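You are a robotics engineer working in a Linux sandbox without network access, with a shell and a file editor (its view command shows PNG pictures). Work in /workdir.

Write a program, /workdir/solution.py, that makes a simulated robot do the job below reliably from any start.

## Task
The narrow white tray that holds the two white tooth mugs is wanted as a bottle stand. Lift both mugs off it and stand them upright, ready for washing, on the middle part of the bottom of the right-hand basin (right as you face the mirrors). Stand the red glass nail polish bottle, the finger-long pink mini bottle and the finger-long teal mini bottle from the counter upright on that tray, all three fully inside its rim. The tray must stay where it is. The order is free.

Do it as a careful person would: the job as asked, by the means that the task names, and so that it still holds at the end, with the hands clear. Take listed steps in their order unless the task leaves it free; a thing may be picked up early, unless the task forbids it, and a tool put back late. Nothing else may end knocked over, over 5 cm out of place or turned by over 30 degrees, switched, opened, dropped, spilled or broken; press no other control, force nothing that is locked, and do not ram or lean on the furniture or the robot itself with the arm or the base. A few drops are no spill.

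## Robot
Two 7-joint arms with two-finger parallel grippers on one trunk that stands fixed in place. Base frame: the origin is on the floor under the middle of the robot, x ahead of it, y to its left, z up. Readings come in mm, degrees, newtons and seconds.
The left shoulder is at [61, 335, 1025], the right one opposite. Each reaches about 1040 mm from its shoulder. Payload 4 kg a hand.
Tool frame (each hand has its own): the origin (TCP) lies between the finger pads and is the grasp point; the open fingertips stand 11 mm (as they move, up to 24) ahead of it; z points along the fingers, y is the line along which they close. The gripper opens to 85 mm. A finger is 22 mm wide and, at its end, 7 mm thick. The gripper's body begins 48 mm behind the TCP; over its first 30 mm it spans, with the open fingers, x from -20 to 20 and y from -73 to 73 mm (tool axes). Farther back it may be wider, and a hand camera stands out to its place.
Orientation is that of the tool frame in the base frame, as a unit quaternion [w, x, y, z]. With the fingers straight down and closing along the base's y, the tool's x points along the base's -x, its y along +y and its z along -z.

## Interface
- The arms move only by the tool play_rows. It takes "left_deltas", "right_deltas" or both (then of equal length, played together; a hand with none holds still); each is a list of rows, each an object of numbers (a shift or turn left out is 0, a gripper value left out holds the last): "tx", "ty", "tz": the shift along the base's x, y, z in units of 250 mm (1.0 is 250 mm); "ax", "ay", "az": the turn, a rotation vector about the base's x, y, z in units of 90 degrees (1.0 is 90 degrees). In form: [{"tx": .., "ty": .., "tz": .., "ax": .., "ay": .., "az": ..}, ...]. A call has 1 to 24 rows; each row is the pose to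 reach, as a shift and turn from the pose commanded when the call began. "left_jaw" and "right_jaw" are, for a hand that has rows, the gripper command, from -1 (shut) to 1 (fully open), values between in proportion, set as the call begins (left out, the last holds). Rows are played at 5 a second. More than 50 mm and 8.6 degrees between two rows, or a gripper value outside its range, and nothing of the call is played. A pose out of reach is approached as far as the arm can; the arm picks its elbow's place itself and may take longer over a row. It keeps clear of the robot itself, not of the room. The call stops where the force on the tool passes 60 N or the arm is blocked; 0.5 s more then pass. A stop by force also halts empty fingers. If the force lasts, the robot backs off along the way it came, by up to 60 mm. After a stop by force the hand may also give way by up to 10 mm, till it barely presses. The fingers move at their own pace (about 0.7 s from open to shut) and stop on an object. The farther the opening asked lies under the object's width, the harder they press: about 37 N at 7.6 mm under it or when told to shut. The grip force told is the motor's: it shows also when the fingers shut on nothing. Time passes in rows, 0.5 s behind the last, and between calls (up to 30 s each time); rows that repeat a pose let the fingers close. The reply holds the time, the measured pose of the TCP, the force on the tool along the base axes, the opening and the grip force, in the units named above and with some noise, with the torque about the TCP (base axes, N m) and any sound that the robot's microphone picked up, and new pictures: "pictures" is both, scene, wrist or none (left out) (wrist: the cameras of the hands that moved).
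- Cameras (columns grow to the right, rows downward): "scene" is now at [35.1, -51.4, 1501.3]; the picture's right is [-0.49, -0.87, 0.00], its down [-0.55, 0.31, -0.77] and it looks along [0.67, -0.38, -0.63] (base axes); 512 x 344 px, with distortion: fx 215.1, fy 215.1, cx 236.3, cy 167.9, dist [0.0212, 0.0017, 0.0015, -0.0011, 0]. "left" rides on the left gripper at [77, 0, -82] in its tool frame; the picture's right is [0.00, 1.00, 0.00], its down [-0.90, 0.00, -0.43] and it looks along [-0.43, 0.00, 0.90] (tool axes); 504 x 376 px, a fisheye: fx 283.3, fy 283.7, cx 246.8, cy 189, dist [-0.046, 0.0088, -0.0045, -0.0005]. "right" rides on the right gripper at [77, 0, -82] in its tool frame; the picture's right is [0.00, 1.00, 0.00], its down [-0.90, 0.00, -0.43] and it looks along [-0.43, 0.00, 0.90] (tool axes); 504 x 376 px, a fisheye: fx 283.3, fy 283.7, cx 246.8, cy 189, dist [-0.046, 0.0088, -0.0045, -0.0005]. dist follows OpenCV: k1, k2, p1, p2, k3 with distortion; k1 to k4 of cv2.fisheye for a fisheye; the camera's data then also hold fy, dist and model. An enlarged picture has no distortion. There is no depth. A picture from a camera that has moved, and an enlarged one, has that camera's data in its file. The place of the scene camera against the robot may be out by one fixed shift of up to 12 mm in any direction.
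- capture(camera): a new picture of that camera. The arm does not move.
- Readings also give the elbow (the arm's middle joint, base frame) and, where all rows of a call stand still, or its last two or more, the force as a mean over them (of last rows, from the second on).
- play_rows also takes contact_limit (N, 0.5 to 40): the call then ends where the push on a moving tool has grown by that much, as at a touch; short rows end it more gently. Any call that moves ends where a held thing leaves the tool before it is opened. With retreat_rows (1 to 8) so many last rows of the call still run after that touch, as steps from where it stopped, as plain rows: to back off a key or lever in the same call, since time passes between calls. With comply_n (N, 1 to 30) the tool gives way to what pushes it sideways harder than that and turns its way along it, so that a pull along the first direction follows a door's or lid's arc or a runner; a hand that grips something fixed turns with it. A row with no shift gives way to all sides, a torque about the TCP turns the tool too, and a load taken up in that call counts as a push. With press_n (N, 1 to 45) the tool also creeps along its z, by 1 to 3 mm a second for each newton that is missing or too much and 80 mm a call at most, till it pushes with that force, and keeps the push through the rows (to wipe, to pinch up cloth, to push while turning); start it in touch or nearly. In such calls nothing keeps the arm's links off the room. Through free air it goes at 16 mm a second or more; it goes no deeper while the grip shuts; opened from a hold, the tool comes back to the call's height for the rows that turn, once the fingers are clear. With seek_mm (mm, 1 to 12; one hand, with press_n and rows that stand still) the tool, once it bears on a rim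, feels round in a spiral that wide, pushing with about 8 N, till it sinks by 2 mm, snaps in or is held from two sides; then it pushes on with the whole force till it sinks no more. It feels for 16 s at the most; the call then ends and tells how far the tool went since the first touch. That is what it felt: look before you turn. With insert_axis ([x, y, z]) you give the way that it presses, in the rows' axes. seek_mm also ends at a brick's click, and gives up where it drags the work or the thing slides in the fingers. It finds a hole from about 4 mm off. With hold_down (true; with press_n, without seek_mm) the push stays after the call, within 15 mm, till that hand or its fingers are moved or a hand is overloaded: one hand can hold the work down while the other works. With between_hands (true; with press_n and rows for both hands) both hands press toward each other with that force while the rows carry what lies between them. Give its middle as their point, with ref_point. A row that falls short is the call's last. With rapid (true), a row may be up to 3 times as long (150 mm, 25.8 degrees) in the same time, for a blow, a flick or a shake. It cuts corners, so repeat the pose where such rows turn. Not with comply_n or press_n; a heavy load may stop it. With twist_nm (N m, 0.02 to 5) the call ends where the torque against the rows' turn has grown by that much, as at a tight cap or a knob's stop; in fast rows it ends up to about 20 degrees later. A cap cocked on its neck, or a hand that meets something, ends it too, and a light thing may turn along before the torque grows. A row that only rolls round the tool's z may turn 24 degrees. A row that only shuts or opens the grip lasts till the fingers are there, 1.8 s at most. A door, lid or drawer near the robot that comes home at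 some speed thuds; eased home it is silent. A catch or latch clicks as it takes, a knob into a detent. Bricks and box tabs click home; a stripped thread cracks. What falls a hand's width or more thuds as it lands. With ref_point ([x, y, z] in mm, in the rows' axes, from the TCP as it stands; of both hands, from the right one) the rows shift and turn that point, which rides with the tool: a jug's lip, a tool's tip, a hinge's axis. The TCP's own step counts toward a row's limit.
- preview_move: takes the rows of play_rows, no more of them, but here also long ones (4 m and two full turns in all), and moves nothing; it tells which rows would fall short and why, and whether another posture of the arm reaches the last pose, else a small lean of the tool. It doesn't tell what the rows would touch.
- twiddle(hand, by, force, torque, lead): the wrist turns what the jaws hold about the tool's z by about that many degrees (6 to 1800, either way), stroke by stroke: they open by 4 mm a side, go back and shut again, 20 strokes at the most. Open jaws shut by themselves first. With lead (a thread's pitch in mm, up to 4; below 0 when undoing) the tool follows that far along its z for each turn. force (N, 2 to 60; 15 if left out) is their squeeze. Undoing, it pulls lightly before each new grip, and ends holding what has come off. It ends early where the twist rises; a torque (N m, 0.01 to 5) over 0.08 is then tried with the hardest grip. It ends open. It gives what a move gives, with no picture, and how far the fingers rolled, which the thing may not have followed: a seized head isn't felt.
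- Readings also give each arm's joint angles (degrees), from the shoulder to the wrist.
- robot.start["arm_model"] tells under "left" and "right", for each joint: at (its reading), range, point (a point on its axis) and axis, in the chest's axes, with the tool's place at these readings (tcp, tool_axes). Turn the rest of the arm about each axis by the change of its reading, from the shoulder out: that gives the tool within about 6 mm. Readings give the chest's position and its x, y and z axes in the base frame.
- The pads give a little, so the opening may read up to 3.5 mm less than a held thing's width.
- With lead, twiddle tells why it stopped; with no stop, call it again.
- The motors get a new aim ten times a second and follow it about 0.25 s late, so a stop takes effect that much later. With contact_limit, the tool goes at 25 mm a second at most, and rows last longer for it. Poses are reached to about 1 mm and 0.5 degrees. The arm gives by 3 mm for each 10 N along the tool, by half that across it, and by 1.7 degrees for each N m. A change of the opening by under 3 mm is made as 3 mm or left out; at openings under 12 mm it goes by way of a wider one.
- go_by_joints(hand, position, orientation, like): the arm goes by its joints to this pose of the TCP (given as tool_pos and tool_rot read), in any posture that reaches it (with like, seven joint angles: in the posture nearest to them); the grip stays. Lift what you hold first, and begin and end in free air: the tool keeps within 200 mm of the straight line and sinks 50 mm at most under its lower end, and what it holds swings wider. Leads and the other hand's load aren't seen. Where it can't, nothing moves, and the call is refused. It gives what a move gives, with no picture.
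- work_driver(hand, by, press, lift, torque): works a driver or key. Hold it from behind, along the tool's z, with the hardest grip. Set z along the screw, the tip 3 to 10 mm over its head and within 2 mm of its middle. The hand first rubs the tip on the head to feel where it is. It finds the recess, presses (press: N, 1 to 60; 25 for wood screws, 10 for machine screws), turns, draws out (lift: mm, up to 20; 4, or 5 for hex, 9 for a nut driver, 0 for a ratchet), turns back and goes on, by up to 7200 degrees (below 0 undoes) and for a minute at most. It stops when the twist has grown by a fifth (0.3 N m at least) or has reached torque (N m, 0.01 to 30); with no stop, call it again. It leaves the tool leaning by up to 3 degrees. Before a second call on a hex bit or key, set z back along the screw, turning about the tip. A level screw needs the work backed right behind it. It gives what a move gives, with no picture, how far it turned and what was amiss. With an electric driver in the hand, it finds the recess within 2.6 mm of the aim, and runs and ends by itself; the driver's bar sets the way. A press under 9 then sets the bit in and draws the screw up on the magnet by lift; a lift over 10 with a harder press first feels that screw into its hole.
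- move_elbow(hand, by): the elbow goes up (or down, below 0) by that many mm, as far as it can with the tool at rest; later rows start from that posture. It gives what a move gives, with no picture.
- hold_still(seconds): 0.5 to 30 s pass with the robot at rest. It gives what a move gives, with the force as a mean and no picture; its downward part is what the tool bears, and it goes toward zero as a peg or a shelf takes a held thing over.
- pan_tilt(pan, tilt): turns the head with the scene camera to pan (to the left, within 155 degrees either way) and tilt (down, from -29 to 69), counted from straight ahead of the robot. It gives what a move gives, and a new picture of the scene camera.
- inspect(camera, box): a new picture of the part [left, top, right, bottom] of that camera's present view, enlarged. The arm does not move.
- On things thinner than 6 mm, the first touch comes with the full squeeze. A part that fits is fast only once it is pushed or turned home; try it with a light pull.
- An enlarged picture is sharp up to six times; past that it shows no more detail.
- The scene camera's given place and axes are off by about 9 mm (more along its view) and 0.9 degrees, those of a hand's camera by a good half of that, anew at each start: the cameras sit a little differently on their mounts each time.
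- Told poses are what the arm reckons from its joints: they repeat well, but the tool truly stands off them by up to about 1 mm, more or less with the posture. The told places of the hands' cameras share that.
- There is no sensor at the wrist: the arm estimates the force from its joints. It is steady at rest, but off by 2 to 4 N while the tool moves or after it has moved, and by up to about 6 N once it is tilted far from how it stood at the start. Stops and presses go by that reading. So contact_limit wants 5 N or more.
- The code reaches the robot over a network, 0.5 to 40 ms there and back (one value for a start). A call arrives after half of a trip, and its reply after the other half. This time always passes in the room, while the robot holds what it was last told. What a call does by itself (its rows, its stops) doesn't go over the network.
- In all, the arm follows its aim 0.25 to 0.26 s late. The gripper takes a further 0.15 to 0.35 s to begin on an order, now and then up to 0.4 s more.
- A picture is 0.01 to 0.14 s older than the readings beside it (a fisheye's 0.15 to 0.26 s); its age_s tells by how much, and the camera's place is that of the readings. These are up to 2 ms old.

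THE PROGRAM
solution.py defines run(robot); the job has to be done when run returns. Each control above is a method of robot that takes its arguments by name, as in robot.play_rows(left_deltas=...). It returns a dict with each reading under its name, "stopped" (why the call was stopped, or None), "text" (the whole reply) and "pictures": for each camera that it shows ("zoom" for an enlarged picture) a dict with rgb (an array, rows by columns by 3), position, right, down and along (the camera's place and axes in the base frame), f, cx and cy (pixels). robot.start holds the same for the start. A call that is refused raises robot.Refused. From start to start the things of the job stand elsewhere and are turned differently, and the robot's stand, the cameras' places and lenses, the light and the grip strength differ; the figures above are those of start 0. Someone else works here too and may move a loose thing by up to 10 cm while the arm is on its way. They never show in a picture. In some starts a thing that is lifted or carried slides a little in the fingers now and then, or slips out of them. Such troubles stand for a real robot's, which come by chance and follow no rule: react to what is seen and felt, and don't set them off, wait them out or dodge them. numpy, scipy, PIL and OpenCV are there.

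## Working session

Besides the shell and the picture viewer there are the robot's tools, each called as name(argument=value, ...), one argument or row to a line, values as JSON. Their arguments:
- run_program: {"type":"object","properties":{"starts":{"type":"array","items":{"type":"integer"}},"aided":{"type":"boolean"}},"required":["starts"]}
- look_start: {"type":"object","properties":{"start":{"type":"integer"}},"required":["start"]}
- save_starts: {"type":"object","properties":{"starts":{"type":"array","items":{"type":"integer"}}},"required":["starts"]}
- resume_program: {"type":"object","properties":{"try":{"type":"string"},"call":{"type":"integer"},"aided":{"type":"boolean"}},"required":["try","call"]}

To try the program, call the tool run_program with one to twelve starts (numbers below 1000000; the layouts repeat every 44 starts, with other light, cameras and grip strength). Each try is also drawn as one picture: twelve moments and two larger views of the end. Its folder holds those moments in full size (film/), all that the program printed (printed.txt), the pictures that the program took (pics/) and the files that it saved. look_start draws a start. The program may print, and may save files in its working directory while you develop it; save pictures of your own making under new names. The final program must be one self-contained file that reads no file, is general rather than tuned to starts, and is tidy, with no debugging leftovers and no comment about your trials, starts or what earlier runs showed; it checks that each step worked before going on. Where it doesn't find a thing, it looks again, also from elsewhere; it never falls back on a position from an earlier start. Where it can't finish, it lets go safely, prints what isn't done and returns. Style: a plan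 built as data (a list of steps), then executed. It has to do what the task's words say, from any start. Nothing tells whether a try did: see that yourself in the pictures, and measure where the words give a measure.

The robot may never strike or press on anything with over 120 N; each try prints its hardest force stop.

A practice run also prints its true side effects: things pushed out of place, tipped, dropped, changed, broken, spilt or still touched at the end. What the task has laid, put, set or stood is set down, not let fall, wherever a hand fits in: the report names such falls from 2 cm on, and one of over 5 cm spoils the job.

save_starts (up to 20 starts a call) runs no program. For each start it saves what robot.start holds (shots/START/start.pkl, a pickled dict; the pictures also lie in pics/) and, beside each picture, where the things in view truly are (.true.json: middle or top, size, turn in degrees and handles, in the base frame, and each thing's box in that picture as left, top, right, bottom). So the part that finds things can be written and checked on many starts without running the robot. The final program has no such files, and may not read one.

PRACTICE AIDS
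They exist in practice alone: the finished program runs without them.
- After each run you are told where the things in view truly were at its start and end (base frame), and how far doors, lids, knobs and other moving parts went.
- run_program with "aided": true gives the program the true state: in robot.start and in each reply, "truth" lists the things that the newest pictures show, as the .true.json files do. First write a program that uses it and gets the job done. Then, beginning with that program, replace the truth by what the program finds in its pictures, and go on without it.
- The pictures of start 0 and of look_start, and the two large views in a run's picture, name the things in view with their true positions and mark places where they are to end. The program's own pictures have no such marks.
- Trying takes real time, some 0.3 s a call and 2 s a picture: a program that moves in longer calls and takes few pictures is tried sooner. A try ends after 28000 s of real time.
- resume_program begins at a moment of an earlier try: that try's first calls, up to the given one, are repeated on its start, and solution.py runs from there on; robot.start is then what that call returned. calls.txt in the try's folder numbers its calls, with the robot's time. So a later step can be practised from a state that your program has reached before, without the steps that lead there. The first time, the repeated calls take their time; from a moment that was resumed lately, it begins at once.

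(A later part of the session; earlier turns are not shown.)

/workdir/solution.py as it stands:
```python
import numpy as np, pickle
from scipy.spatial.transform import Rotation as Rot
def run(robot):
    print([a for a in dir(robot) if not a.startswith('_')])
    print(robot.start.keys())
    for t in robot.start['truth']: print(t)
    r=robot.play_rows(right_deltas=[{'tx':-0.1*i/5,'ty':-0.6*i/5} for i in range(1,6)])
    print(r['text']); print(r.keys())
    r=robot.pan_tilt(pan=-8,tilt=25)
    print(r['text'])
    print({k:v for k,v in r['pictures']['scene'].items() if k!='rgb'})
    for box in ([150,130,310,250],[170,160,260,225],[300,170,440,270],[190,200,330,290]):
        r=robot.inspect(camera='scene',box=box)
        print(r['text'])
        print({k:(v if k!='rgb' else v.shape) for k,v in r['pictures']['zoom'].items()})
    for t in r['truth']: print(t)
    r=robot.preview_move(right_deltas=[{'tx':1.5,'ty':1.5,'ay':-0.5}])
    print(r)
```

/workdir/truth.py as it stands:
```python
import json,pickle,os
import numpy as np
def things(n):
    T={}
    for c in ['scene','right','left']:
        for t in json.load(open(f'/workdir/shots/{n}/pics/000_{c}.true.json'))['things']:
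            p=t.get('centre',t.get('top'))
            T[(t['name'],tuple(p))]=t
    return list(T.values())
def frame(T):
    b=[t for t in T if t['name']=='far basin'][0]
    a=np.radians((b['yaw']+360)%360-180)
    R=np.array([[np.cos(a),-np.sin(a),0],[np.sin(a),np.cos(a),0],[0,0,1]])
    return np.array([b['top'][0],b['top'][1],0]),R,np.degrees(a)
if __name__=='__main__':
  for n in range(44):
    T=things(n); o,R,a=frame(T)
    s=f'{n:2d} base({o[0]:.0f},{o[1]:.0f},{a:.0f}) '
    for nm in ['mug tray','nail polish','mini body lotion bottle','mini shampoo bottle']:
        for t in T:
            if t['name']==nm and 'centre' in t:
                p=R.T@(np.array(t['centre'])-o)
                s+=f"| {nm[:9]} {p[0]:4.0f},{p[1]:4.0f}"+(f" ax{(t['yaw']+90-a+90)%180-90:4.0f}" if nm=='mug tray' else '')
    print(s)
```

View /workdir/v/a.png

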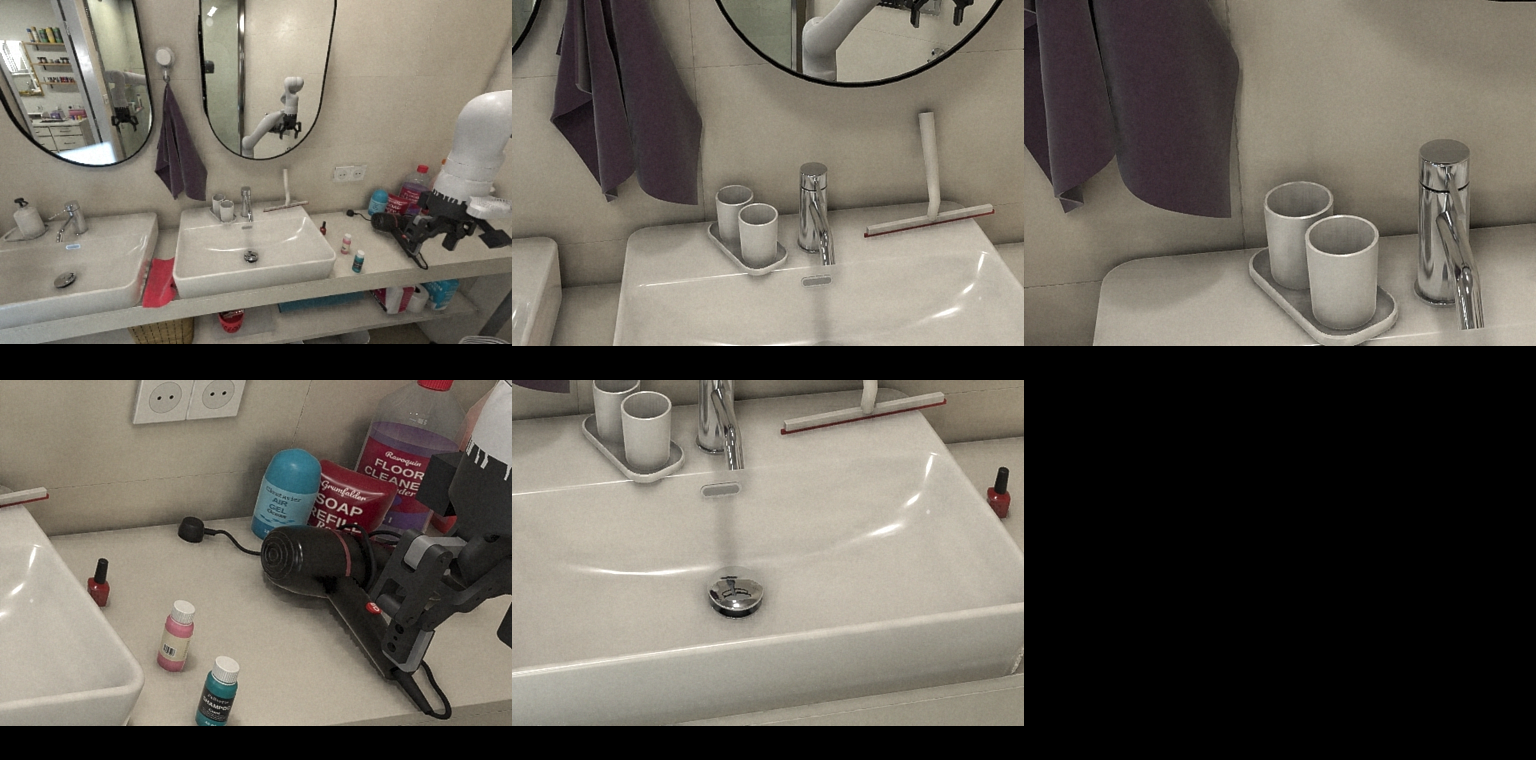

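```bash
cd /workdir; cat > lib0.py <<'E'
import numpy as np, pickle
from scipy.spatial.transform import Rotation as Rot
def q2R(q): return Rot.from_quat([q[1],q[2],q[3],q[0]]).as_matrix()
def R2q(R):
    x,y,z,w=Rot.from_matrix(R).as_quat(); return [float(w),float(x),float(y),float(z)]
def Rz(a): return Rot.from_euler('z',a,degrees=True).as_matrix()
def Ry(a): return Rot.from_euler('y',a,degrees=True).as_matrix()
DOWN=np.diag([-1.,1,-1])
def toolR(az,tilt,roll=0): return Rz(az)@Ry(-tilt)@DOWN@Rz(roll)
class X:
    def __init__(s,robot):
        s.r=robot; s.last=robot.start; s.pics=[]
        b=[t for t in robot.start.get('truth',[]) if t['name']=='far basin']
        if b:
            b=b[0]; s.yaw=(b['yaw']+360)%360-180; s.o=np.array([b['top'][0],b['top'][1],0]); s.R=Rz(s.yaw)
    def call(s,name,**k):
        r=getattr(s.r,name)(**k)
        if 'right_tool_pos' in r: s.last=r
        if r.get('stopped'): print('STOPPED',name,r['stopped'])
        return r
    def pose(s,h): return np.array(s.last[h+'_tool_pos']),q2R(s.last[h+'_tool_rot'])
    def move(s,h,p,R,jaw=None,step=40,**k):
        for _ in range(4):
            p0,R0=s.pose(h); d=np.array(p)-p0; rv=Rot.from_matrix(R@R0.T).as_rotvec(degrees=True)
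            n=int(max(1,np.ceil(np.linalg.norm(d)/step),np.ceil(np.linalg.norm(rv)/8)))
            rows=[dict(zip(['tx','ty','tz','ax','ay','az'],map(float,np.r_[d/250,rv/90]*i/n))) for i in range(1,min(n,24)+1)]
            a={h+'_deltas':rows}
            if jaw is not None: a[h+'_jaw']=jaw/42.5-1
            r=s.call('play_rows',**a,**k)
            if n<=24 or r['stopped']: break
        p1,R1=s.pose(h)
        e=np.linalg.norm(p1-p)
        if e>3: print('short by',round(e,1),s.last[h+'_joint angles'])
        return r
    def rmove(s,h,p,az,tilt,roll=0,**k): return s.move(h,s.o+s.R@np.array(p,float),toolR(az+s.yaw,tilt,roll),**k)
    def shot(s,cam,box=None,tag=''):
        r=s.call('capture',camera=cam) if box is None else s.call('inspect',camera=cam,box=box)
        p=dict(list(r['pictures'].values())[0]); p['tag']=tag; p['cam']=cam; p['state']={k:v for k,v in s.last.items() if k not in('pictures','text')}
        s.pics.append(p); return p
    def save(s): pickle.dump(dict(pics=s.pics,o=s.o,yaw=s.yaw,truth=s.r.start.get('truth')),open('data.pkl','wb'))
E
cat > e1.py <<'E'
def run(robot):
    x=X(robot); h='right'
    x.rmove('left',[-330,620,1150],0,10)
    x.rmove(h,[-100,60,1120],0,30)
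    for p,az,t,ro in [([20,180,1080],0,45,0),([40,200,1150],0,15,0),([40,90,1020],45,55,0),([30,260,1020],-25,55,0),([60,60,1130],60,45,0),([0,200,1020],0,60,0),([-100,0,1130],0,0,0),([-100,-100,1130],0,60,0)]:
        x.rmove(h,p,az,t,ro); x.shot(h); print(x.last['right_joint angles'])
    x.rmove(h,[-100,100,1130],90,0,0)
    x.rmove(h,[-100,100,1130],90,0,0)
    import json
    pp=x.pose(h)[0]; az=np.degrees(np.arctan2(pp[1],pp[0]))
    r=x.call('pan_tilt',pan=float(az),tilt=30)
    x.shot('scene',[150,80,360,260])
    x.save()
E
cat lib0.py e1.py > solution.py
cat > mont.py <<'E'
import sys,pickle,numpy as np
from PIL import Image
def mont(ims,out,cols=3):
    w=max(i.shape[1] for i in ims);h=max(i.shape[0] for i in ims)
    cols=min(cols,len(ims))
    W=Image.new('RGB',(w*cols,h*((len(ims)+cols-1)//cols)))
    for i,a in enumerate(ims): W.paste(Image.fromarray(a),(i%cols*w,i//cols*h))
    W.save(out)
if __name__=='__main__':
    d=pickle.load(open(sys.argv[1]+'/data.pkl','rb'))
    idx=list(map(int,sys.argv[2:])) or range(len(d['pics']))
    mont([d['pics'][i]['rgb'] for i in idx],'/workdir/v/a.png')
E
```

```text
(no output)
```

run_program(
  starts=[13],
  aided=true,
)

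```text
start 13: the program ran to its end; ended at 34 s after 22 calls; force stops 0; side effects: none; picture: runs/006_start13/film.png
truly, at the start (base frame, mm): tooth mug middle [660.0, -537.0, 967.0], turned 135.0 degrees; far basin top [351.0, -514.0, 827.0], turned 135.0 degrees; tooth mug middle [707.0, -489.0, 967.0], turned 135.0 degrees; nail polish middle [185.0, -879.0, 848.0], turned 18.0 degrees; mug tray middle [684.0, -512.0, 931.0], turned 135.0 degrees; mini body lotion bottle middle [91.0, -835.0, 859.0], turned 16.0 degrees; mug tray top [684.0, -512.0, 929.0], turned 135.0 degrees; mini shampoo bottle middle [40.0, -865.0, 859.0], turned 20.0 degrees; far tap lever middle [482.0, -652.0, 1051.0], turned to -0.0 degrees (shut 0.0, open 25.0); far basin pop-up plug middle [378.0, -541.0, 843.0], slid to -9.0 (shut -9.0, open 3.0); hand towel middle [720.0, -496.0, 1220.0], its own corners [[770.0, -488.0, 982.0], [629.0, -553.0, 996.0], [807.0, -462.0, 1235.0], [674.0, -402.0, 1240.0]], 8% lying open; squeegee middle [376.0, -830.0, 1016.0], turned 143.0 degrees; cleaning rag middle [588.0, -263.0, 825.0], its own corners [[666.0, -310.0, 816.0], [551.0, -201.0, 816.0], [517.0, -238.0, 816.0], [633.0, -334.0, 816.0]], 53% lying open; mirror door middle [428.0, -687.0, 1552.0], turned to 0.0 degrees (shut 0.0, open 100.0)
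truly, at the end (base frame, mm): tooth mug middle [660.0, -537.0, 967.0], turned 135.0 degrees; far basin top [351.0, -514.0, 827.0], turned 135.0 degrees; tooth mug middle [707.0, -489.0, 967.0], turned 135.0 degrees; mug tray middle [684.0, -512.0, 931.0], turned 135.0 degrees; mug tray top [684.0, -512.0, 929.0], turned 135.0 degrees; far tap lever middle [482.0, -652.0, 1051.0], turned to -0.0 degrees (shut 0.0, open 25.0); far basin pop-up plug middle [378.0, -541.0, 843.0], slid to -9.0 (shut -9.0, open 3.0); hand towel middle [720.0, -496.0, 1220.0], its own corners [[770.0, -488.0, 982.0], [629.0, -553.0, 996.0], [807.0, -462.0, 1235.0], [674.0, -402.0, 1240.0]], 8% lying open; cleaning rag middle [588.0, -263.0, 825.0], its own corners [[666.0, -310.0, 816.0], [551.0, -201.0, 816.0], [517.0, -238.0, 816.0], [633.0, -334.0, 816.0]], 53% lying open
truly, parts that move: far tap lever turns from 0 (shut) to 25 (open) degrees: -0 at the start, -0 to -0 on the way, -0 at the end; far basin pop-up plug slides from -9 (shut) to 3 (open) mm: -9 at the start, -9 to -9 on the way, -9 at the end; mirror door turns from 0 (shut) to 100 (open) degrees: 0 at the start, 0 to 0 on the way, 0 at the end
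[-110.2, -59.8, -55.7, 114.9, -59.4, 59.9, -163.4]
[-138.3, -43.8, -71.8, 73.8, -47.5, 99.3, -175.5]
[-108.3, 4.1, -60.2, 140.2, -95.7, 35.4, -47.1]
[-116.0, -46.9, -112.1, 95.4, -165.5, -51.1, -88.1]
[54.3, -40.0, 65.9, 110.1, -163.2, -47.6, 27.7]
[-94.0, -44.0, -90.3, 129.4, -157.8, -10.4, -79.3]
[5.0, -10.8, 25.3, 99.9, -175.5, -90.2, -24.7]
[-8.5, -57.1, 0.5, 141.2, -137.6, -49.9, -50.5]
```

```bash
cd /workdir; python3 mont.py runs/006_start13; cat runs/006_start13/calls.txt | tr '\n' ';'
```

```text
1 3.5 s play_rows;2 6.2 s play_rows;3 7.9 s play_rows;4 7.9 s capture;5 9.3 s play_rows;6 9.3 s capture;7 12.2 s play_rows;8 12.2 s capture;9 15.6 s play_rows;10 15.6 s capture;11 20.2 s play_rows;12 20.2 s capture;13 24.2 s play_rows;14 24.2 s capture;15 26.8 s play_rows;16 26.8 s capture;17 29.1 s play_rows;18 29.1 s capture;19 32.5 s play_rows;20 33.2 s play_rows;21 34.4 s pan_tilt;22 34.5 s inspect;
```

View /workdir/v/a.png

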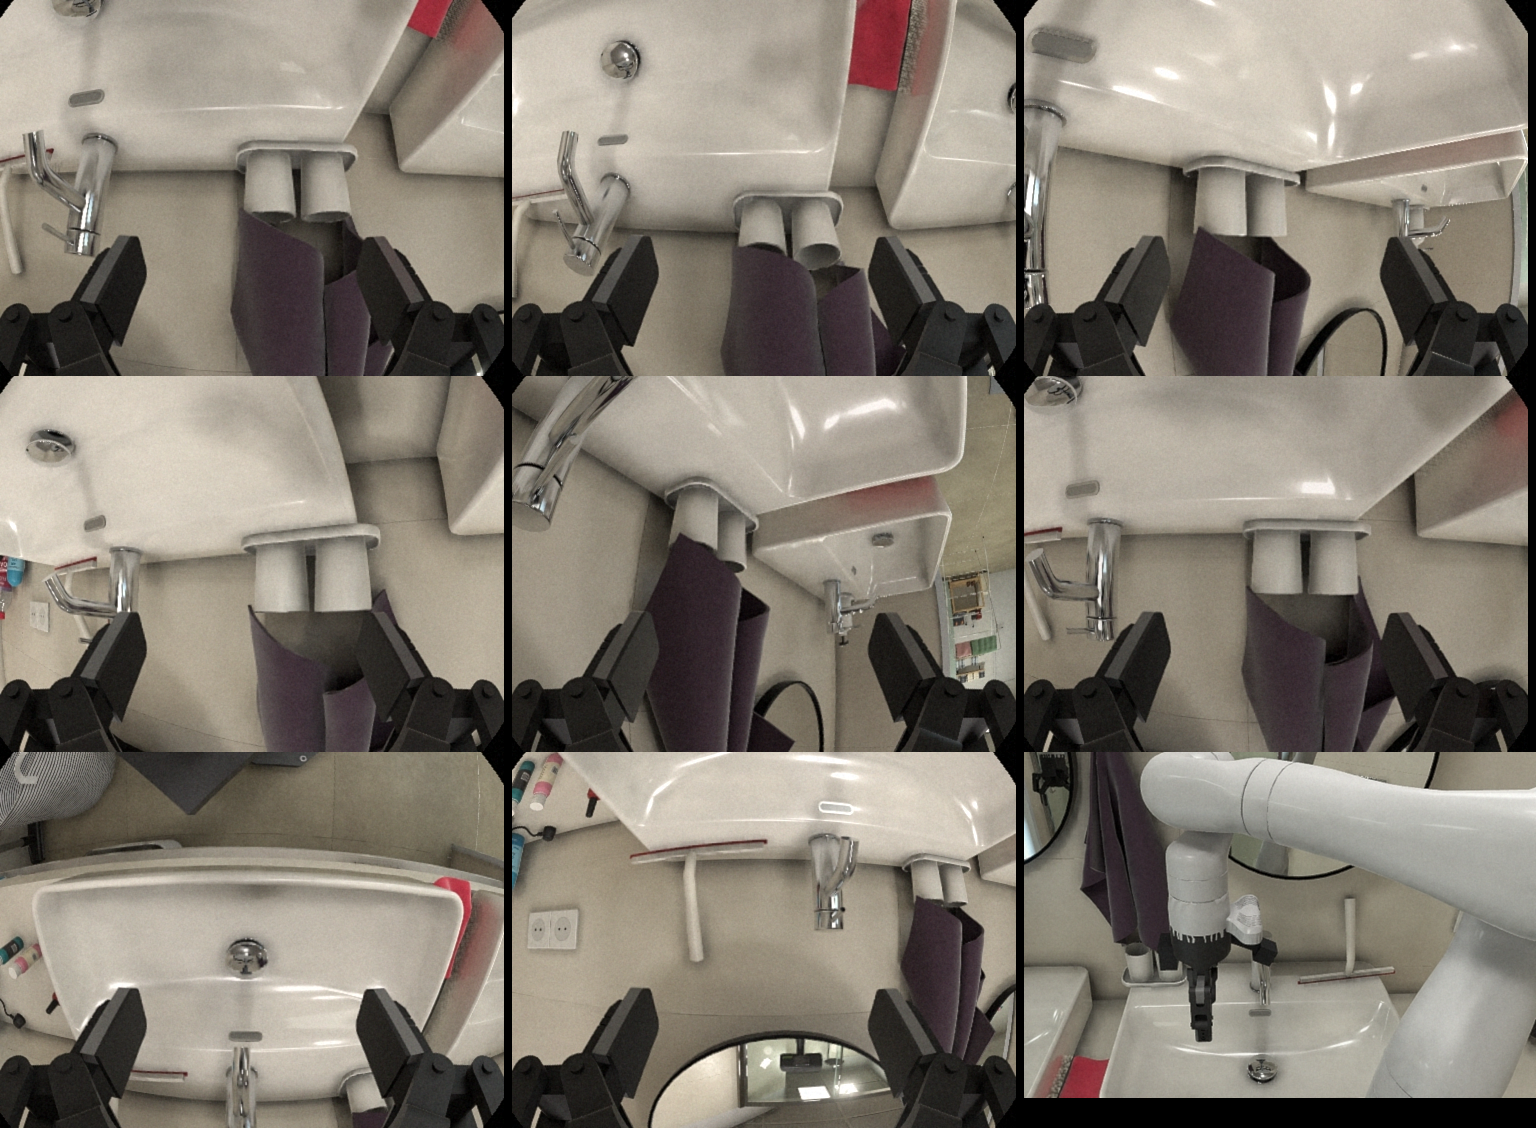

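View /workdir/runs/006_start13/film.png

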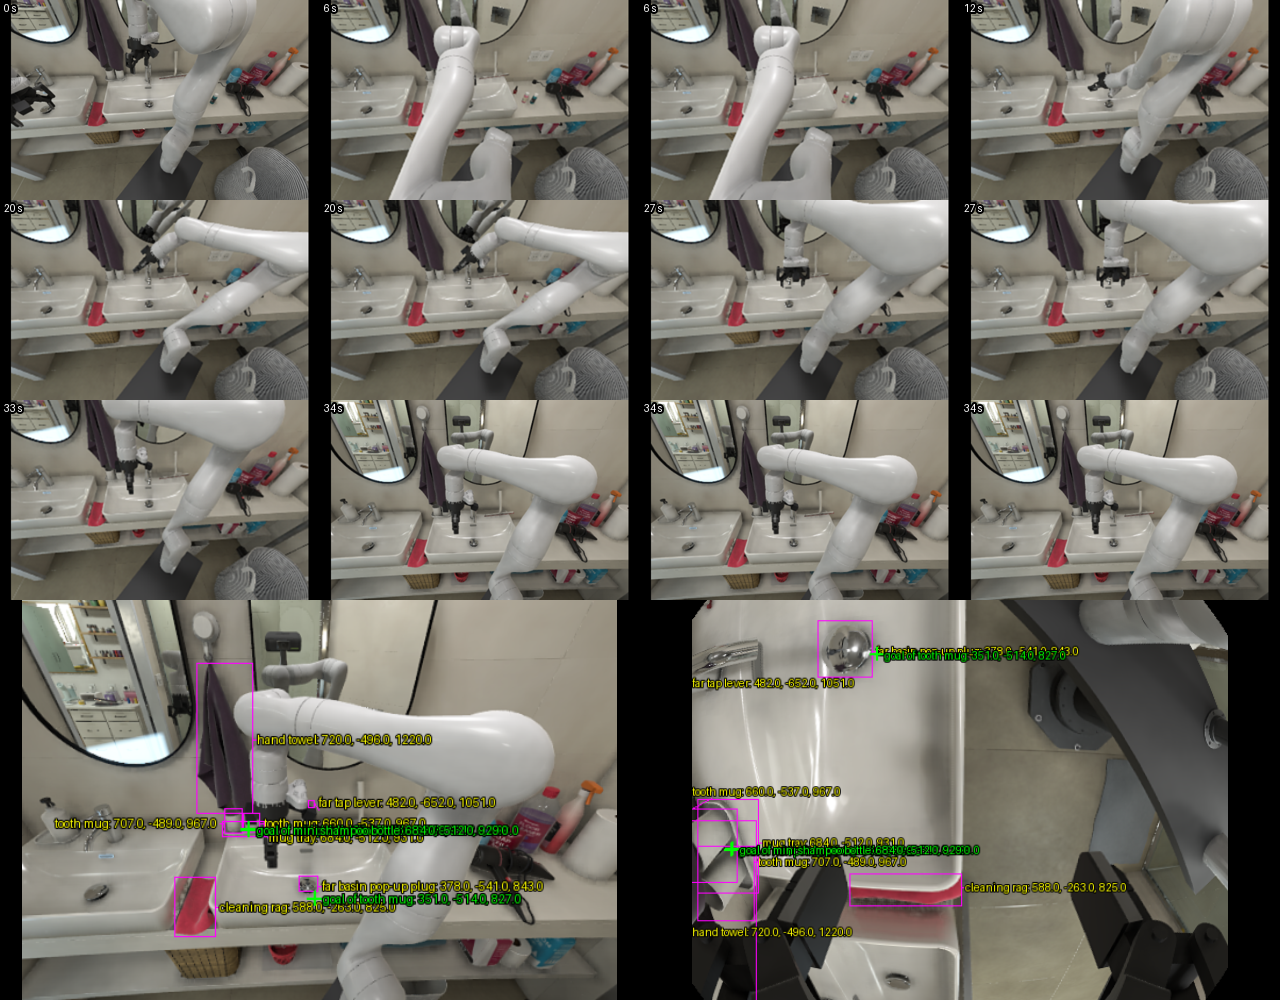

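```bash
cd /workdir; cat > cam.py <<'E'
import numpy as np, cv2, pickle
from PIL import Image, ImageDraw
from lib0 import *
def axes(p):
    M=np.array([p['right'],p['down'],p['along']],float); u,_,vt=np.linalg.svd(M); return u@vt
def project(p,P):
    c=(np.asarray(P,float)-p['position'])@axes(p).T
    x,y,z=c[...,0],c[...,1],c[...,2]
    m=p.get('model'); fy=p.get('fy',p['f'])
    if m=='fisheye':
        r=np.hypot(x,y)+1e-9; t=np.arctan2(r,z); k=p['dist']; t=np.minimum(t,1.35); t2=t*t
        s=t*(1+t2*(k[0]+t2*(k[1]+t2*(k[2]+t2*k[3]))))/r; a,b=x*s,y*s
    else:
        z=np.maximum(z,1e-3); a,b=x/z,y/z
        if m=='radial':
            k1,k2,p1,p2,k3=p['dist']; r2=np.minimum(a*a+b*b,4); s=1+r2*(k1+r2*(k2+r2*k3))
            a,b=a*s+2*p1*a*b+p2*(r2+2*a*a),b*s+p1*(r2+2*b*b)+2*p2*a*b
    return np.stack([p['f']*a+p['cx'],fy*b+p['cy']],-1)
def ray(p,px):
    px=np.asarray(px,float).reshape(-1,1,2); K=np.array([[p['f'],0,p['cx']],[0,p.get('fy',p['f']),p['cy']],[0,0,1]])
    m=p.get('model')
    if m=='fisheye': n=cv2.fisheye.undistortPoints(px,K,np.array(p['dist']))
    else: n=cv2.undistortPoints(px,K,np.array(p['dist']) if m else None)
    d=np.c_[n.reshape(-1,2),np.ones(len(px))]@axes(p); return d/np.linalg.norm(d,axis=1)[:,None]
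def toroom(p,o,yaw):
    q=dict(p); R=Rz(yaw); q['position']=R.T@(p['position']-o)
    for k in('right','down','along'): q[k]=R.T@p[k]
    return q
def load(run):
    d=pickle.load(open(run+'/data.pkl','rb')); return [toroom(p,d['o'],d['yaw']) for p in d['pics']],d
def tri(obs):
    A=np.zeros((3,3));b=np.zeros(3)
    for p,px in obs:
        d=ray(p,px)[0]; M=np.eye(3)-np.outer(d,d); A+=M; b+=M@p['position']
    P=np.linalg.solve(A,b); return P.round(),[float(np.linalg.norm(project(p,P)-px).round(1)) for p,px in obs]
def ortho(p,z,u=(-200,330),v=(-400,400),s=1.0,grid=50):
    U,V=np.meshgrid(np.arange(u[1],u[0],-s),np.arange(v[1],v[0],-s),indexing='ij')
    px=project(p,np.stack([U,V,np.full(U.shape,z)],-1)).astype(np.float32)
    im=cv2.remap(p['rgb'],px[...,0],px[...,1],cv2.INTER_CUBIC)
    if grid:
        for a in range(-1000,1000,grid):
            for b in range(-1000,1000,grid):
                c=(int((v[1]-b)/s),int((u[1]-a)/s))
                cv2.circle(im,c,2 if (a%100==0 and b%100==0) else 1,(255,0,0) if a and b else (0,0,255),-1)
    return im
E
python3 -c "
from cam import *
from mont import mont
import glob,json
P,d=load('runs/006_start13')
import truth
def st(n,c):
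    s=pickle.load(open(f'shots/{n}/start.pkl','rb')); o,R,a=truth.frame(truth.things(n)); return toroom(s['pictures'][c],o,a)
mont([ortho(p,925,v=(-380,380),u=(-170,320)) for p in [P[6],P[1],st(17,'right'),st(33,'left')]],'v/a.png',2)
"

```

```text
(no output)
```

View /workdir/v/a.png

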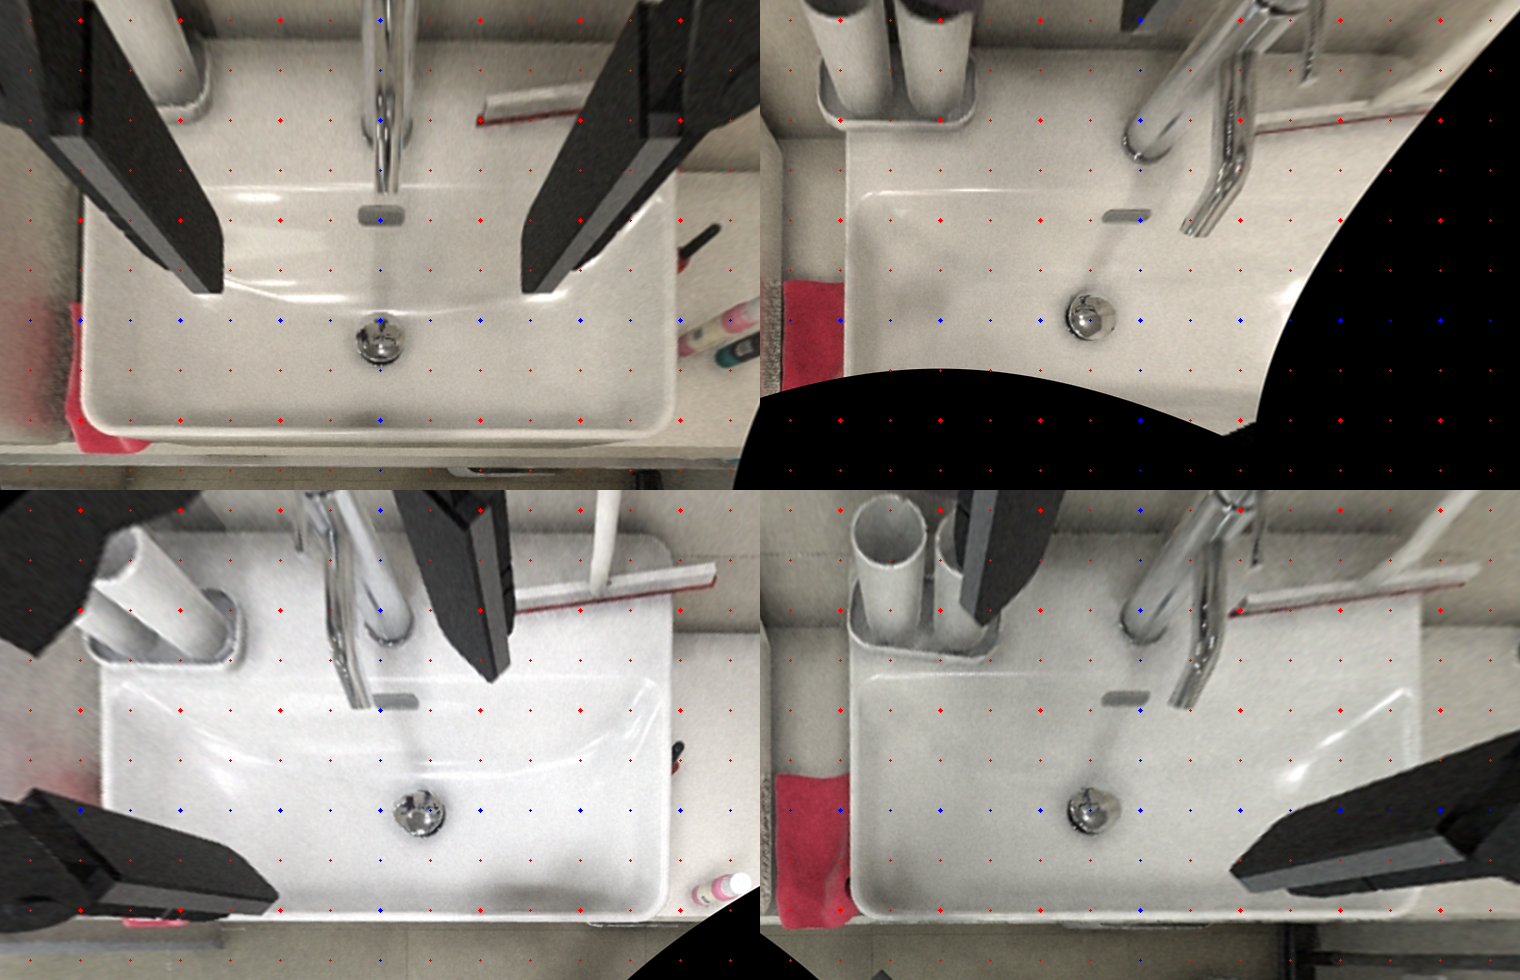

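```bash
cd /workdir; cat > kin_check.py <<'E'
import pickle,numpy as np
from scipy.spatial.transform import Rotation as Rot
np.set_printoptions(precision=3,suppress=True)
for n in (0,13):
  s=pickle.load(open(f'shots/{n}/start.pkl','rb'))
  for h in('left','right'):
    m=s['arm_model'][h]
    R=np.eye(3);t=np.zeros(3);out=[]
    for i in range(7):
        a=np.array(m['axis'][i]);p=np.array(m['point'][i])
        out.append(np.r_[R@a,R@p+t])
        Ri=Rot.from_rotvec(a/np.linalg.norm(a)*-np.radians(m['at'][i])).as_matrix()
        t=R@(p-Ri@p)+t;R=R@Ri
    print(h);print(np.array(out));print(R@m['tcp']+t,(R@np.array(m['tool_axes']).T).T.ravel())
  break
E
python3 kin_check.py
cat > e2.py <<'E'
def run(robot):
    x=X(robot); h='right'
    for pan in (-150,-100,-50,50,100,150):
        r=x.call('pan_tilt',pan=pan,tilt=25); p=dict(r['pictures']['scene']); x.pics.append(p)
    x.save()
E
cat lib0.py e2.py > solution.py
```

```text
left
[[   0.       0.      -1.      60.     330.    -128.4  ]
 [  -0.       1.       0.      59.949  335.393    0.   ]
 [  -0.       0.       1.      60.012  341.798  210.399]
 [  -0.       1.       0.      59.953  335.431  420.772]
 [  -0.      -0.       1.      59.984  329.012  629.218]
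 [  -0.       1.       0.      59.927  328.841  735.142]
 [  -0.      -0.       1.      59.948  328.625  902.642]]
[  59.915  328.639 1044.643] [-1. -0. -0.  0. -1. -0. -0. -0.  1.]
right
[[   0.       0.       1.      60.    -330.    -128.4  ]
 [   0.       1.       0.      59.99  -335.408    0.   ]
 [   0.       0.      -1.      59.988 -341.703  210.408]
 [   0.       1.      -0.      60.022 -335.369  420.736]
 [   0.      -0.      -1.      59.944 -329.015  629.172]
 [   0.       1.      -0.      59.909 -328.767  735.059]
 [   0.      -0.      -1.      59.83  -328.559  902.559]]
[  59.789 -328.478 1044.559] [-1.  0. -0. -0. -1.  0. -0.  0.  1.]
```

run_program(
  starts=[37],
  aided=true,
)

```text
start 37: the program ran to its end; ended at 11 s after 6 calls; force stops 0; side effects: none; picture: runs/007_start37/film.png
truly, at the start (base frame, mm): tooth mug middle [845.0, -192.0, 967.0], turned -178.0 degrees; far basin top [612.0, -265.0, 827.0], turned 180.0 degrees; tooth mug middle [843.0, -125.0, 967.0], turned -178.0 degrees; nail polish middle [564.0, -744.0, 848.0], turned 64.0 degrees; mug tray middle [844.0, -157.0, 931.0], turned -178.0 degrees; mini body lotion bottle middle [629.0, -583.0, 859.0], turned 98.0 degrees; mug tray top [844.0, -157.0, 929.0], turned -178.0 degrees; mini shampoo bottle middle [628.0, -689.0, 859.0], turned 25.0 degrees; near basin pop-up plug middle [650.0, 425.0, 843.0], slid to -9.0 (shut -9.0, open 3.0); far basin pop-up plug middle [650.0, -265.0, 843.0], slid to -9.0 (shut -9.0, open 3.0); squeegee middle [853.0, -472.0, 1016.0], turned -172.0 degrees; far tap lever middle [801.0, -270.0, 1051.0], turned to -0.0 degrees (shut 0.0, open 25.0)
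truly, at the end (base frame, mm): tooth mug middle [845.0, -192.0, 967.0], turned -178.0 degrees; far basin top [612.0, -265.0, 827.0], turned 180.0 degrees; tooth mug middle [843.0, -125.0, 967.0], turned -178.0 degrees; nail polish middle [564.0, -744.0, 848.0], turned 64.0 degrees; mug tray middle [844.0, -157.0, 931.0], turned -178.0 degrees; mini body lotion bottle middle [629.0, -583.0, 859.0], turned 98.0 degrees; mug tray top [844.0, -157.0, 929.0], turned -178.0 degrees; mini shampoo bottle middle [628.0, -689.0, 859.0], turned 25.0 degrees; near basin pop-up plug middle [650.0, 425.0, 843.0], slid to -9.0 (shut -9.0, open 3.0); far basin pop-up plug middle [650.0, -265.0, 843.0], slid to -9.0 (shut -9.0, open 3.0); squeegee middle [853.0, -472.0, 1016.0], turned -172.0 degrees; far tap lever middle [801.0, -270.0, 1051.0], turned to -0.0 degrees (shut 0.0, open 25.0)
truly, parts that move: near basin pop-up plug slides from -9 (shut) to 3 (open) mm: -9 at the start, -9 to -9 on the way, -9 at the end; far basin pop-up plug slides from -9 (shut) to 3 (open) mm: -9 at the start, -9 to -9 on the way, -9 at the end; far tap lever turns from 0 (shut) to 25 (open) degrees: -0 at the start, -0 to -0 on the way, -0 at the end; near tap lever turns from 0 (shut) to 25 (open) degrees: -0 at the start, -0 to -0 on the way, -0 at the end
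```

```bash
cd /workdir; python3 mont.py $(ls -d runs/*start37)
```

```text
(no output)
```

View /workdir/v/a.png

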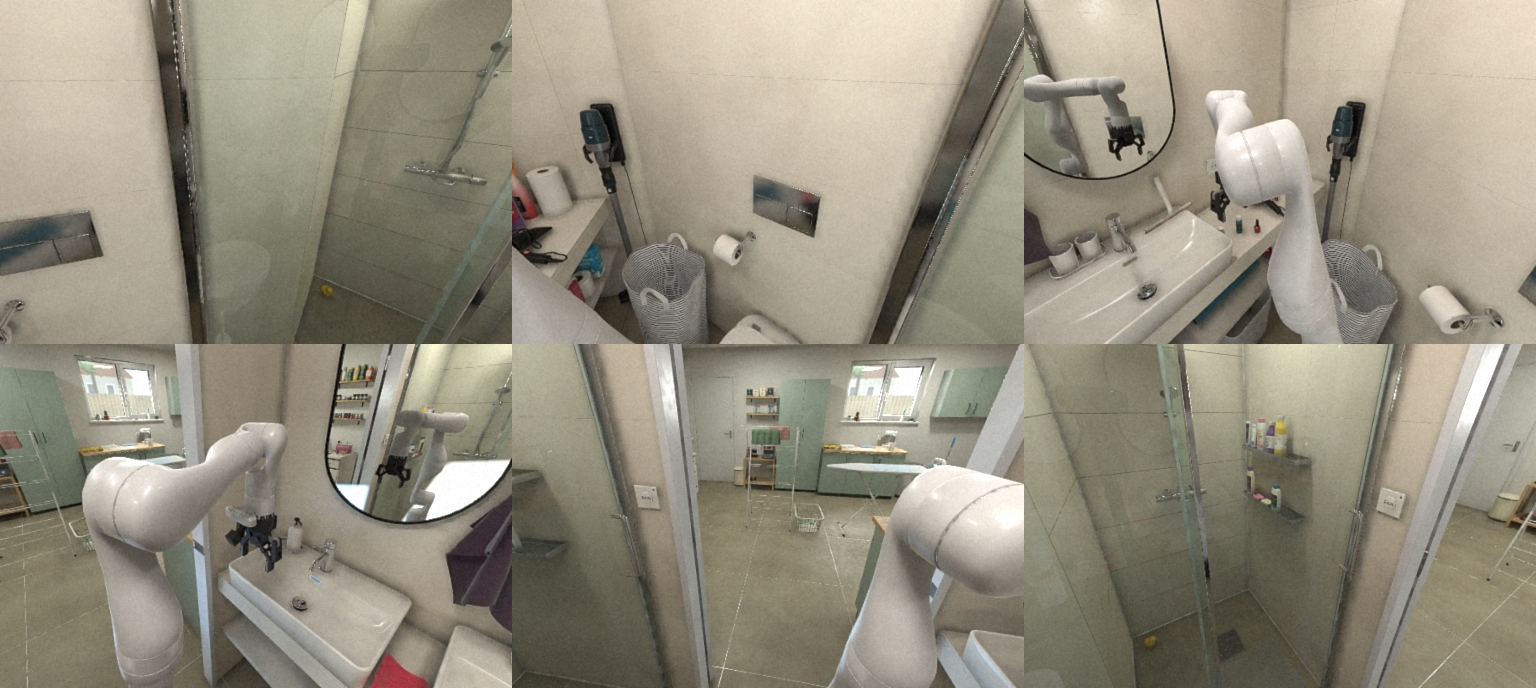

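```bash
cd /workdir; cat > kin0.py <<'E'
L1,L2,L3=420.8,314.4,309.4
LO=np.array([-175,-126,-175,2,-175,-117,-175.]);HI=np.array([175,126,175,145,175,117,175.])
SG={'left':np.array([-1,1,1,1,1,1,1.]),'right':np.array([1,1,-1,1,-1,1,-1.])}
SH={'left':np.array([60,330,1025.]),'right':np.array([60,-330,1025.])}
def _rz(a):
    c,s=np.cos(a),np.sin(a);o=np.zeros_like(a);return np.stack([c,-s,o,s,c,o,o,o,o+1],-1).reshape(a.shape+(3,3))
def _ry(a):
    c,s=np.cos(a),np.sin(a);o=np.zeros_like(a);return np.stack([c,o,s,o,o+1,o,-s,o,c],-1).reshape(a.shape+(3,3))
def ik(h,P,R,psi):
    psi=np.radians(np.asarray(psi,float));W=P-L3*R[:,2];d=W-SH[h];n=np.linalg.norm(d);a=d/n
    if n>L1+L2-1: return np.zeros((0,7)),np.zeros((0,3)),[]
    t=(L1**2-L2**2+n*n)/(2*n);r=np.sqrt(max(L1**2-t*t,0))
    up=np.array([0,0,1.])-a[2]*a;up/=np.linalg.norm(up);side=np.cross(up,a)*(1 if h=='left' else -1)
    E=t*a+r*(np.cos(psi)[:,None]*up+np.sin(psi)[:,None]*side)
    e=E/L1;f=(d-E)/L2;out=[]
    for s in(1,-1):
        q2=s*np.arccos(e[:,2]);q1=np.arctan2(s*e[:,1],s*e[:,0]);A=_rz(q1)@_ry(q2)
        g=np.einsum('nji,nj->ni',A,f);q4=np.arccos(np.clip(g[:,2],-1,1));q3=np.arctan2(g[:,1],g[:,0])
        M=np.swapaxes(A@_rz(q3)@_ry(q4),1,2)@(R*[-1,-1,1])
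        for w in(1,-1):
            q6=w*np.arccos(np.clip(M[:,2,2],-1,1));q5=np.arctan2(w*M[:,1,2],w*M[:,0,2]);q7=np.arctan2(w*M[:,2,1],-w*M[:,2,0])
            out.append(np.degrees(np.stack([q1,q2,q3,q4,q5,q6,q7],-1))*SG[h])
    return np.concatenate(out),np.tile(E+SH[h],(4,1)),np.tile(np.degrees(psi),4)
def best(h,P,R,q0):
    q,E,ps=ik(h,P,R,np.arange(-30,81,5))
    if not len(q): return None
    m=np.minimum(q-LO,HI-q).min(1);m=np.minimum(m,np.minimum(abs(q[:,1]),abs(q[:,5])))
    c=-3*np.minimum(m,25)+0.05*abs(q-q0).sum(1)+0.2*abs(ps-30)+1000*(m<0)
    return q[c.argmin()]
def jmove(x,h,p,az,tilt,roll=0):
    P=x.o+x.R@np.array(p,float);R=toolR(az+x.yaw,tilt,roll);q=best(h,P,R,np.array(x.last[h+'_joint angles']))
    try: x.call('go_by_joints',hand=h,position=P.tolist(),orientation=R2q(R),like=q.tolist())
    except Exception as e: print('refused',e)
    print('want',q.round(),'got',x.last[h+'_joint angles'],x.last['clock'])
E
cat > e3.py <<'E'
def run(robot):
    x=X(robot); h='right'
    jmove(x,h,[0,-100,1030],0,0)
    for j in (85,70,55,40,25,12,0):
        x.rmove(h,[0,-100,1030],0,0,jaw=j); x.call('hold_still',seconds=1.0); x.shot(h,tag=f'fing{j}')
    x.rmove(h,[0,-100,1030],0,0,jaw=85); x.call('hold_still',seconds=1.0)
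    x.shot(h,[60,215,200,345],'fz'); x.shot(h,[300,215,440,345],'fz')
    for p,az,t,ro in [([-20,-450,1050],0,20,0),([0,-480,1020],-30,30,0),([30,-500,1030],-60,30,0),([60,-520,1040],-90,25,0),([20,-520,1100],-45,10,0),([20,-520,1100],-45,20,180),([0,-470,1030],0,40,180),([20,-450,1030],-60,45,180),([20,-450,1080],-30,30,90),([20,-450,1080],-30,30,-90),([-50,-400,1000],-20,50,0)]:
        jmove(x,h,p,az,t,ro); x.shot(h,tag='ba')
    for p,az,t,ro in [([-30,0,1120],0,30,0),([30,120,1100],40,60,0),([60,80,1150],70,70,0),([30,220,1080],10,70,0),([30,220,1040],10,75,0)]:
        jmove(x,h,p,az,t,ro); x.shot(h,tag='towel')
    jmove(x,h,[-100,0,1100],0,0); x.rmove(h,[-100,0,1100],0,0,jaw=0)
    jmove(x,h,[0,-80,1000],90,0)
    for u,v in [(-30,0),(0,-60),(0,-100),(0,-150),(0,-200),(-50,-100),(50,-100),(75,-100),(-70,-100),(0,80),(0,150)]:
        x.rmove(h,[u,v,905],90,0)
        r=x.rmove(h,[u,v,840],90,0,contact_limit=6,step=10)
        print('touch',u,v,(x.R.T@(x.pose(h)[0]-x.o)).round(1),r['right_ft_force'])
        x.rmove(h,[u,v,905],90,0)
    print(r['text'])
    x.save()
E
cat lib0.py kin0.py e3.py > solution.py
```

```text
(no output)
```

run_program(
  starts=[14],
  aided=true,
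)

```text
start 14: the program ran to its end; ended at 204 s after 94 calls; force stops 0; side effects: none; picture: runs/008_start14/film.png
truly, at the start (base frame, mm): tooth mug middle [841.0, -4.0, 967.0], turned -10.0 degrees; far basin top [612.0, -165.0, 827.0], turned -180.0 degrees; tooth mug middle [829.0, -69.0, 967.0], turned -10.0 degrees; nail polish middle [620.0, -484.0, 848.0], turned 175.0 degrees; mug tray middle [835.0, -38.0, 931.0], turned -10.0 degrees; mini body lotion bottle middle [761.0, -691.0, 859.0], turned -48.0 degrees; mug tray top [835.0, -38.0, 929.0], turned -10.0 degrees; mini shampoo bottle middle [618.0, -642.0, 859.0], turned -149.0 degrees; cleaning rag middle [602.0, 180.0, 825.0], its own corners [[690.0, 202.0, 816.0], [532.0, 198.0, 816.0], [534.0, 147.0, 816.0], [684.0, 161.0, 816.0]], 53% lying open; far basin pop-up plug middle [650.0, -165.0, 843.0], slid to -9.0 (shut -9.0, open 3.0); hand towel middle [859.0, 108.0, 1220.0], its own corners [[889.0, 150.0, 982.0], [838.0, 6.0, 996.0], [897.0, 194.0, 1235.0], [761.0, 142.0, 1239.0]], 8% lying open; far tap lever middle [801.0, -170.0, 1051.0], turned to -0.0 degrees (shut 0.0, open 25.0)
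truly, at the end (base frame, mm): tooth mug middle [841.0, -4.0, 967.0], turned -10.0 degrees; far basin top [612.0, -165.0, 827.0], turned -180.0 degrees; tooth mug middle [829.0, -69.0, 967.0], turned -10.0 degrees; mug tray middle [835.0, -38.0, 931.0], turned -10.0 degrees; mini body lotion bottle middle [761.0, -691.0, 859.0], turned -48.0 degrees; mug tray top [835.0, -38.0, 929.0], turned -10.0 degrees; mini shampoo bottle middle [618.0, -642.0, 859.0], turned -149.0 degrees; far basin pop-up plug middle [650.0, -165.0, 843.0], slid to -9.0 (shut -9.0, open 3.0); cleaning rag middle [602.0, 180.0, 825.0], its own corners [[690.0, 202.0, 816.0], [532.0, 198.0, 816.0], [534.0, 147.0, 816.0], [684.0, 161.0, 816.0]], 53% lying open; chrome pipe middle [637.0, -87.0, 498.0], turned 175.0 degrees; hand towel middle [859.0, 108.0, 1220.0], its own corners [[889.0, 150.0, 982.0], [838.0, 6.0, 996.0], [897.0, 194.0, 1235.0], [761.0, 142.0, 1239.0]], 8% lying open; small basket middle [637.0, -77.0, 489.0], turned 180.0 degrees; squeegee middle [853.0, -371.0, 1016.0], turned -172.0 degrees; wicker basket middle [678.0, 212.0, 555.0], turned 180.0 degrees
truly, parts that move: far basin pop-up plug slides from -9 (shut) to 3 (open) mm: -9 at the start, -9 to -9 on the way, -9 at the end; far tap lever turns from 0 (shut) to 25 (open) degrees: -0 at the start, -0 to -0 on the way, -0 at the end; hair dryer button slides from 0 (shut) to 2 (open) mm: -0 at the start, -0 to -0 on the way, -0 at the end; mirror door turns from 0 (shut) to 100 (open) degrees: 0 at the start, 0 to 0 on the way, 0 at the end
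17.2]
touch -50 -100 [-49.5 -99.3 878.1] [1.0, 0.9, 1.2]
STOPPED play_rows stopped in row 7 (right hand): the force on the tool changed by as much as was asked; the commanded pose now lies on the row's line, as far along as the tool got
short by 9.2 [-7.3, 53.6, -29.8, 65.1, 25.8, 67.3, -111.5]
touch 50 -100 [ 49.7 -99.9 849.2] [-2.3, 1.3, 3.9]
STOPPED play_rows stopped in row 6 (right hand): the force on the tool changed by as much as was asked; the commanded pose now lies on the row's line, as far along as the tool got
short by 20.7 [-5.8, 55.9, -29.2, 57.2, 25.4, 72.0, -109.8]
touch 75 -100 [  74.9 -100.1  860.7] [-1.8, 0.2, 2.4]
STOPPED play_rows stopped in row 2 (right hand): the force on the tool changed by as much as was asked; the commanded pose now lies on the row's line, as far along as the tool got
short by 61.7 [-12.5, 36.5, -32.6, 89.7, 21.7, 60.4, -115.8]
touch -70 -100 [ -68.8 -100.3  901.7] [0.7, 1.8, 1.3]
STOPPED play_rows stopped in row 7 (right hand): the force on the tool changed by as much as was asked; the commanded pose now lies on the row's line, as far along as the tool got
short by 9.2 [11.0, 53.3, -28.1, 65.1, 23.9, 67.2, -128.5]
touch 0 80 [-2.000e-01  8.020e+01  8.492e+02] [1.3, 0.1, 1.7]
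STOPPED play_rows stopped in row 7 (right hand): the force on the tool changed by as much as was asked; the commanded pose now lies on the row's line, as far along as the tool got
short by 10.0 [19.5, 57.1, -26.0, 55.6, 22.8, 71.8, -131.6]
touch 0 150 [-2.000e-01  1.503e+02  8.500e+02] [-0.6, 0.0, 1.8]
clock: 202.9
left_tool_pos: [454.6, 68.5, 1107.4]
left_tool_rot: [0.0, 0.0, 1.0, 0.0]
left_ft_force: [0.9, -0.2, -0.5]
left_torque: [-0.16, 0.19, 0.13]
left_gripper_width: 85.2
left_gripper_force: 0.0
left_joint angles: [25.0, 23.0, -13.9, 66.9, 5.4, 90.7, 142.2]
left_elbow: [210.1, 266.0, 1412.9]
right_tool_pos: [611.8, -14.7, 850.0]
right_tool_rot: [0.001, 0.708, -0.706, 0.0]
right_ft_force: [-0.6, 0.0, 1.8]
right_torque: [-0.06, 0.03, 0.12]
right_gripper_width: 0.0
right_gripper_force: 25.0
right_joint angles: [19.5, 57.1, -26.0, 55.6, 22.8, 71.8, -131.6]
right_elbow: [393.9, -219.2, 1256.1]
right joints allow a turn about the tool's z of: [70.0, -320.0]
chest position: [-0.0, -0.0, 1024.7]
chest axes: [[1.0, 0.0, 0.0], [0.0, 1.0, 0.0], [0.0, 0.0, 1.0]]
head pan, tilt: [-20.2, 49.3]
stopped in row 7 (right hand): the force on the tool changed by as much as was asked; the commanded pose now lies on the row's line, as far along as the tool got
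```

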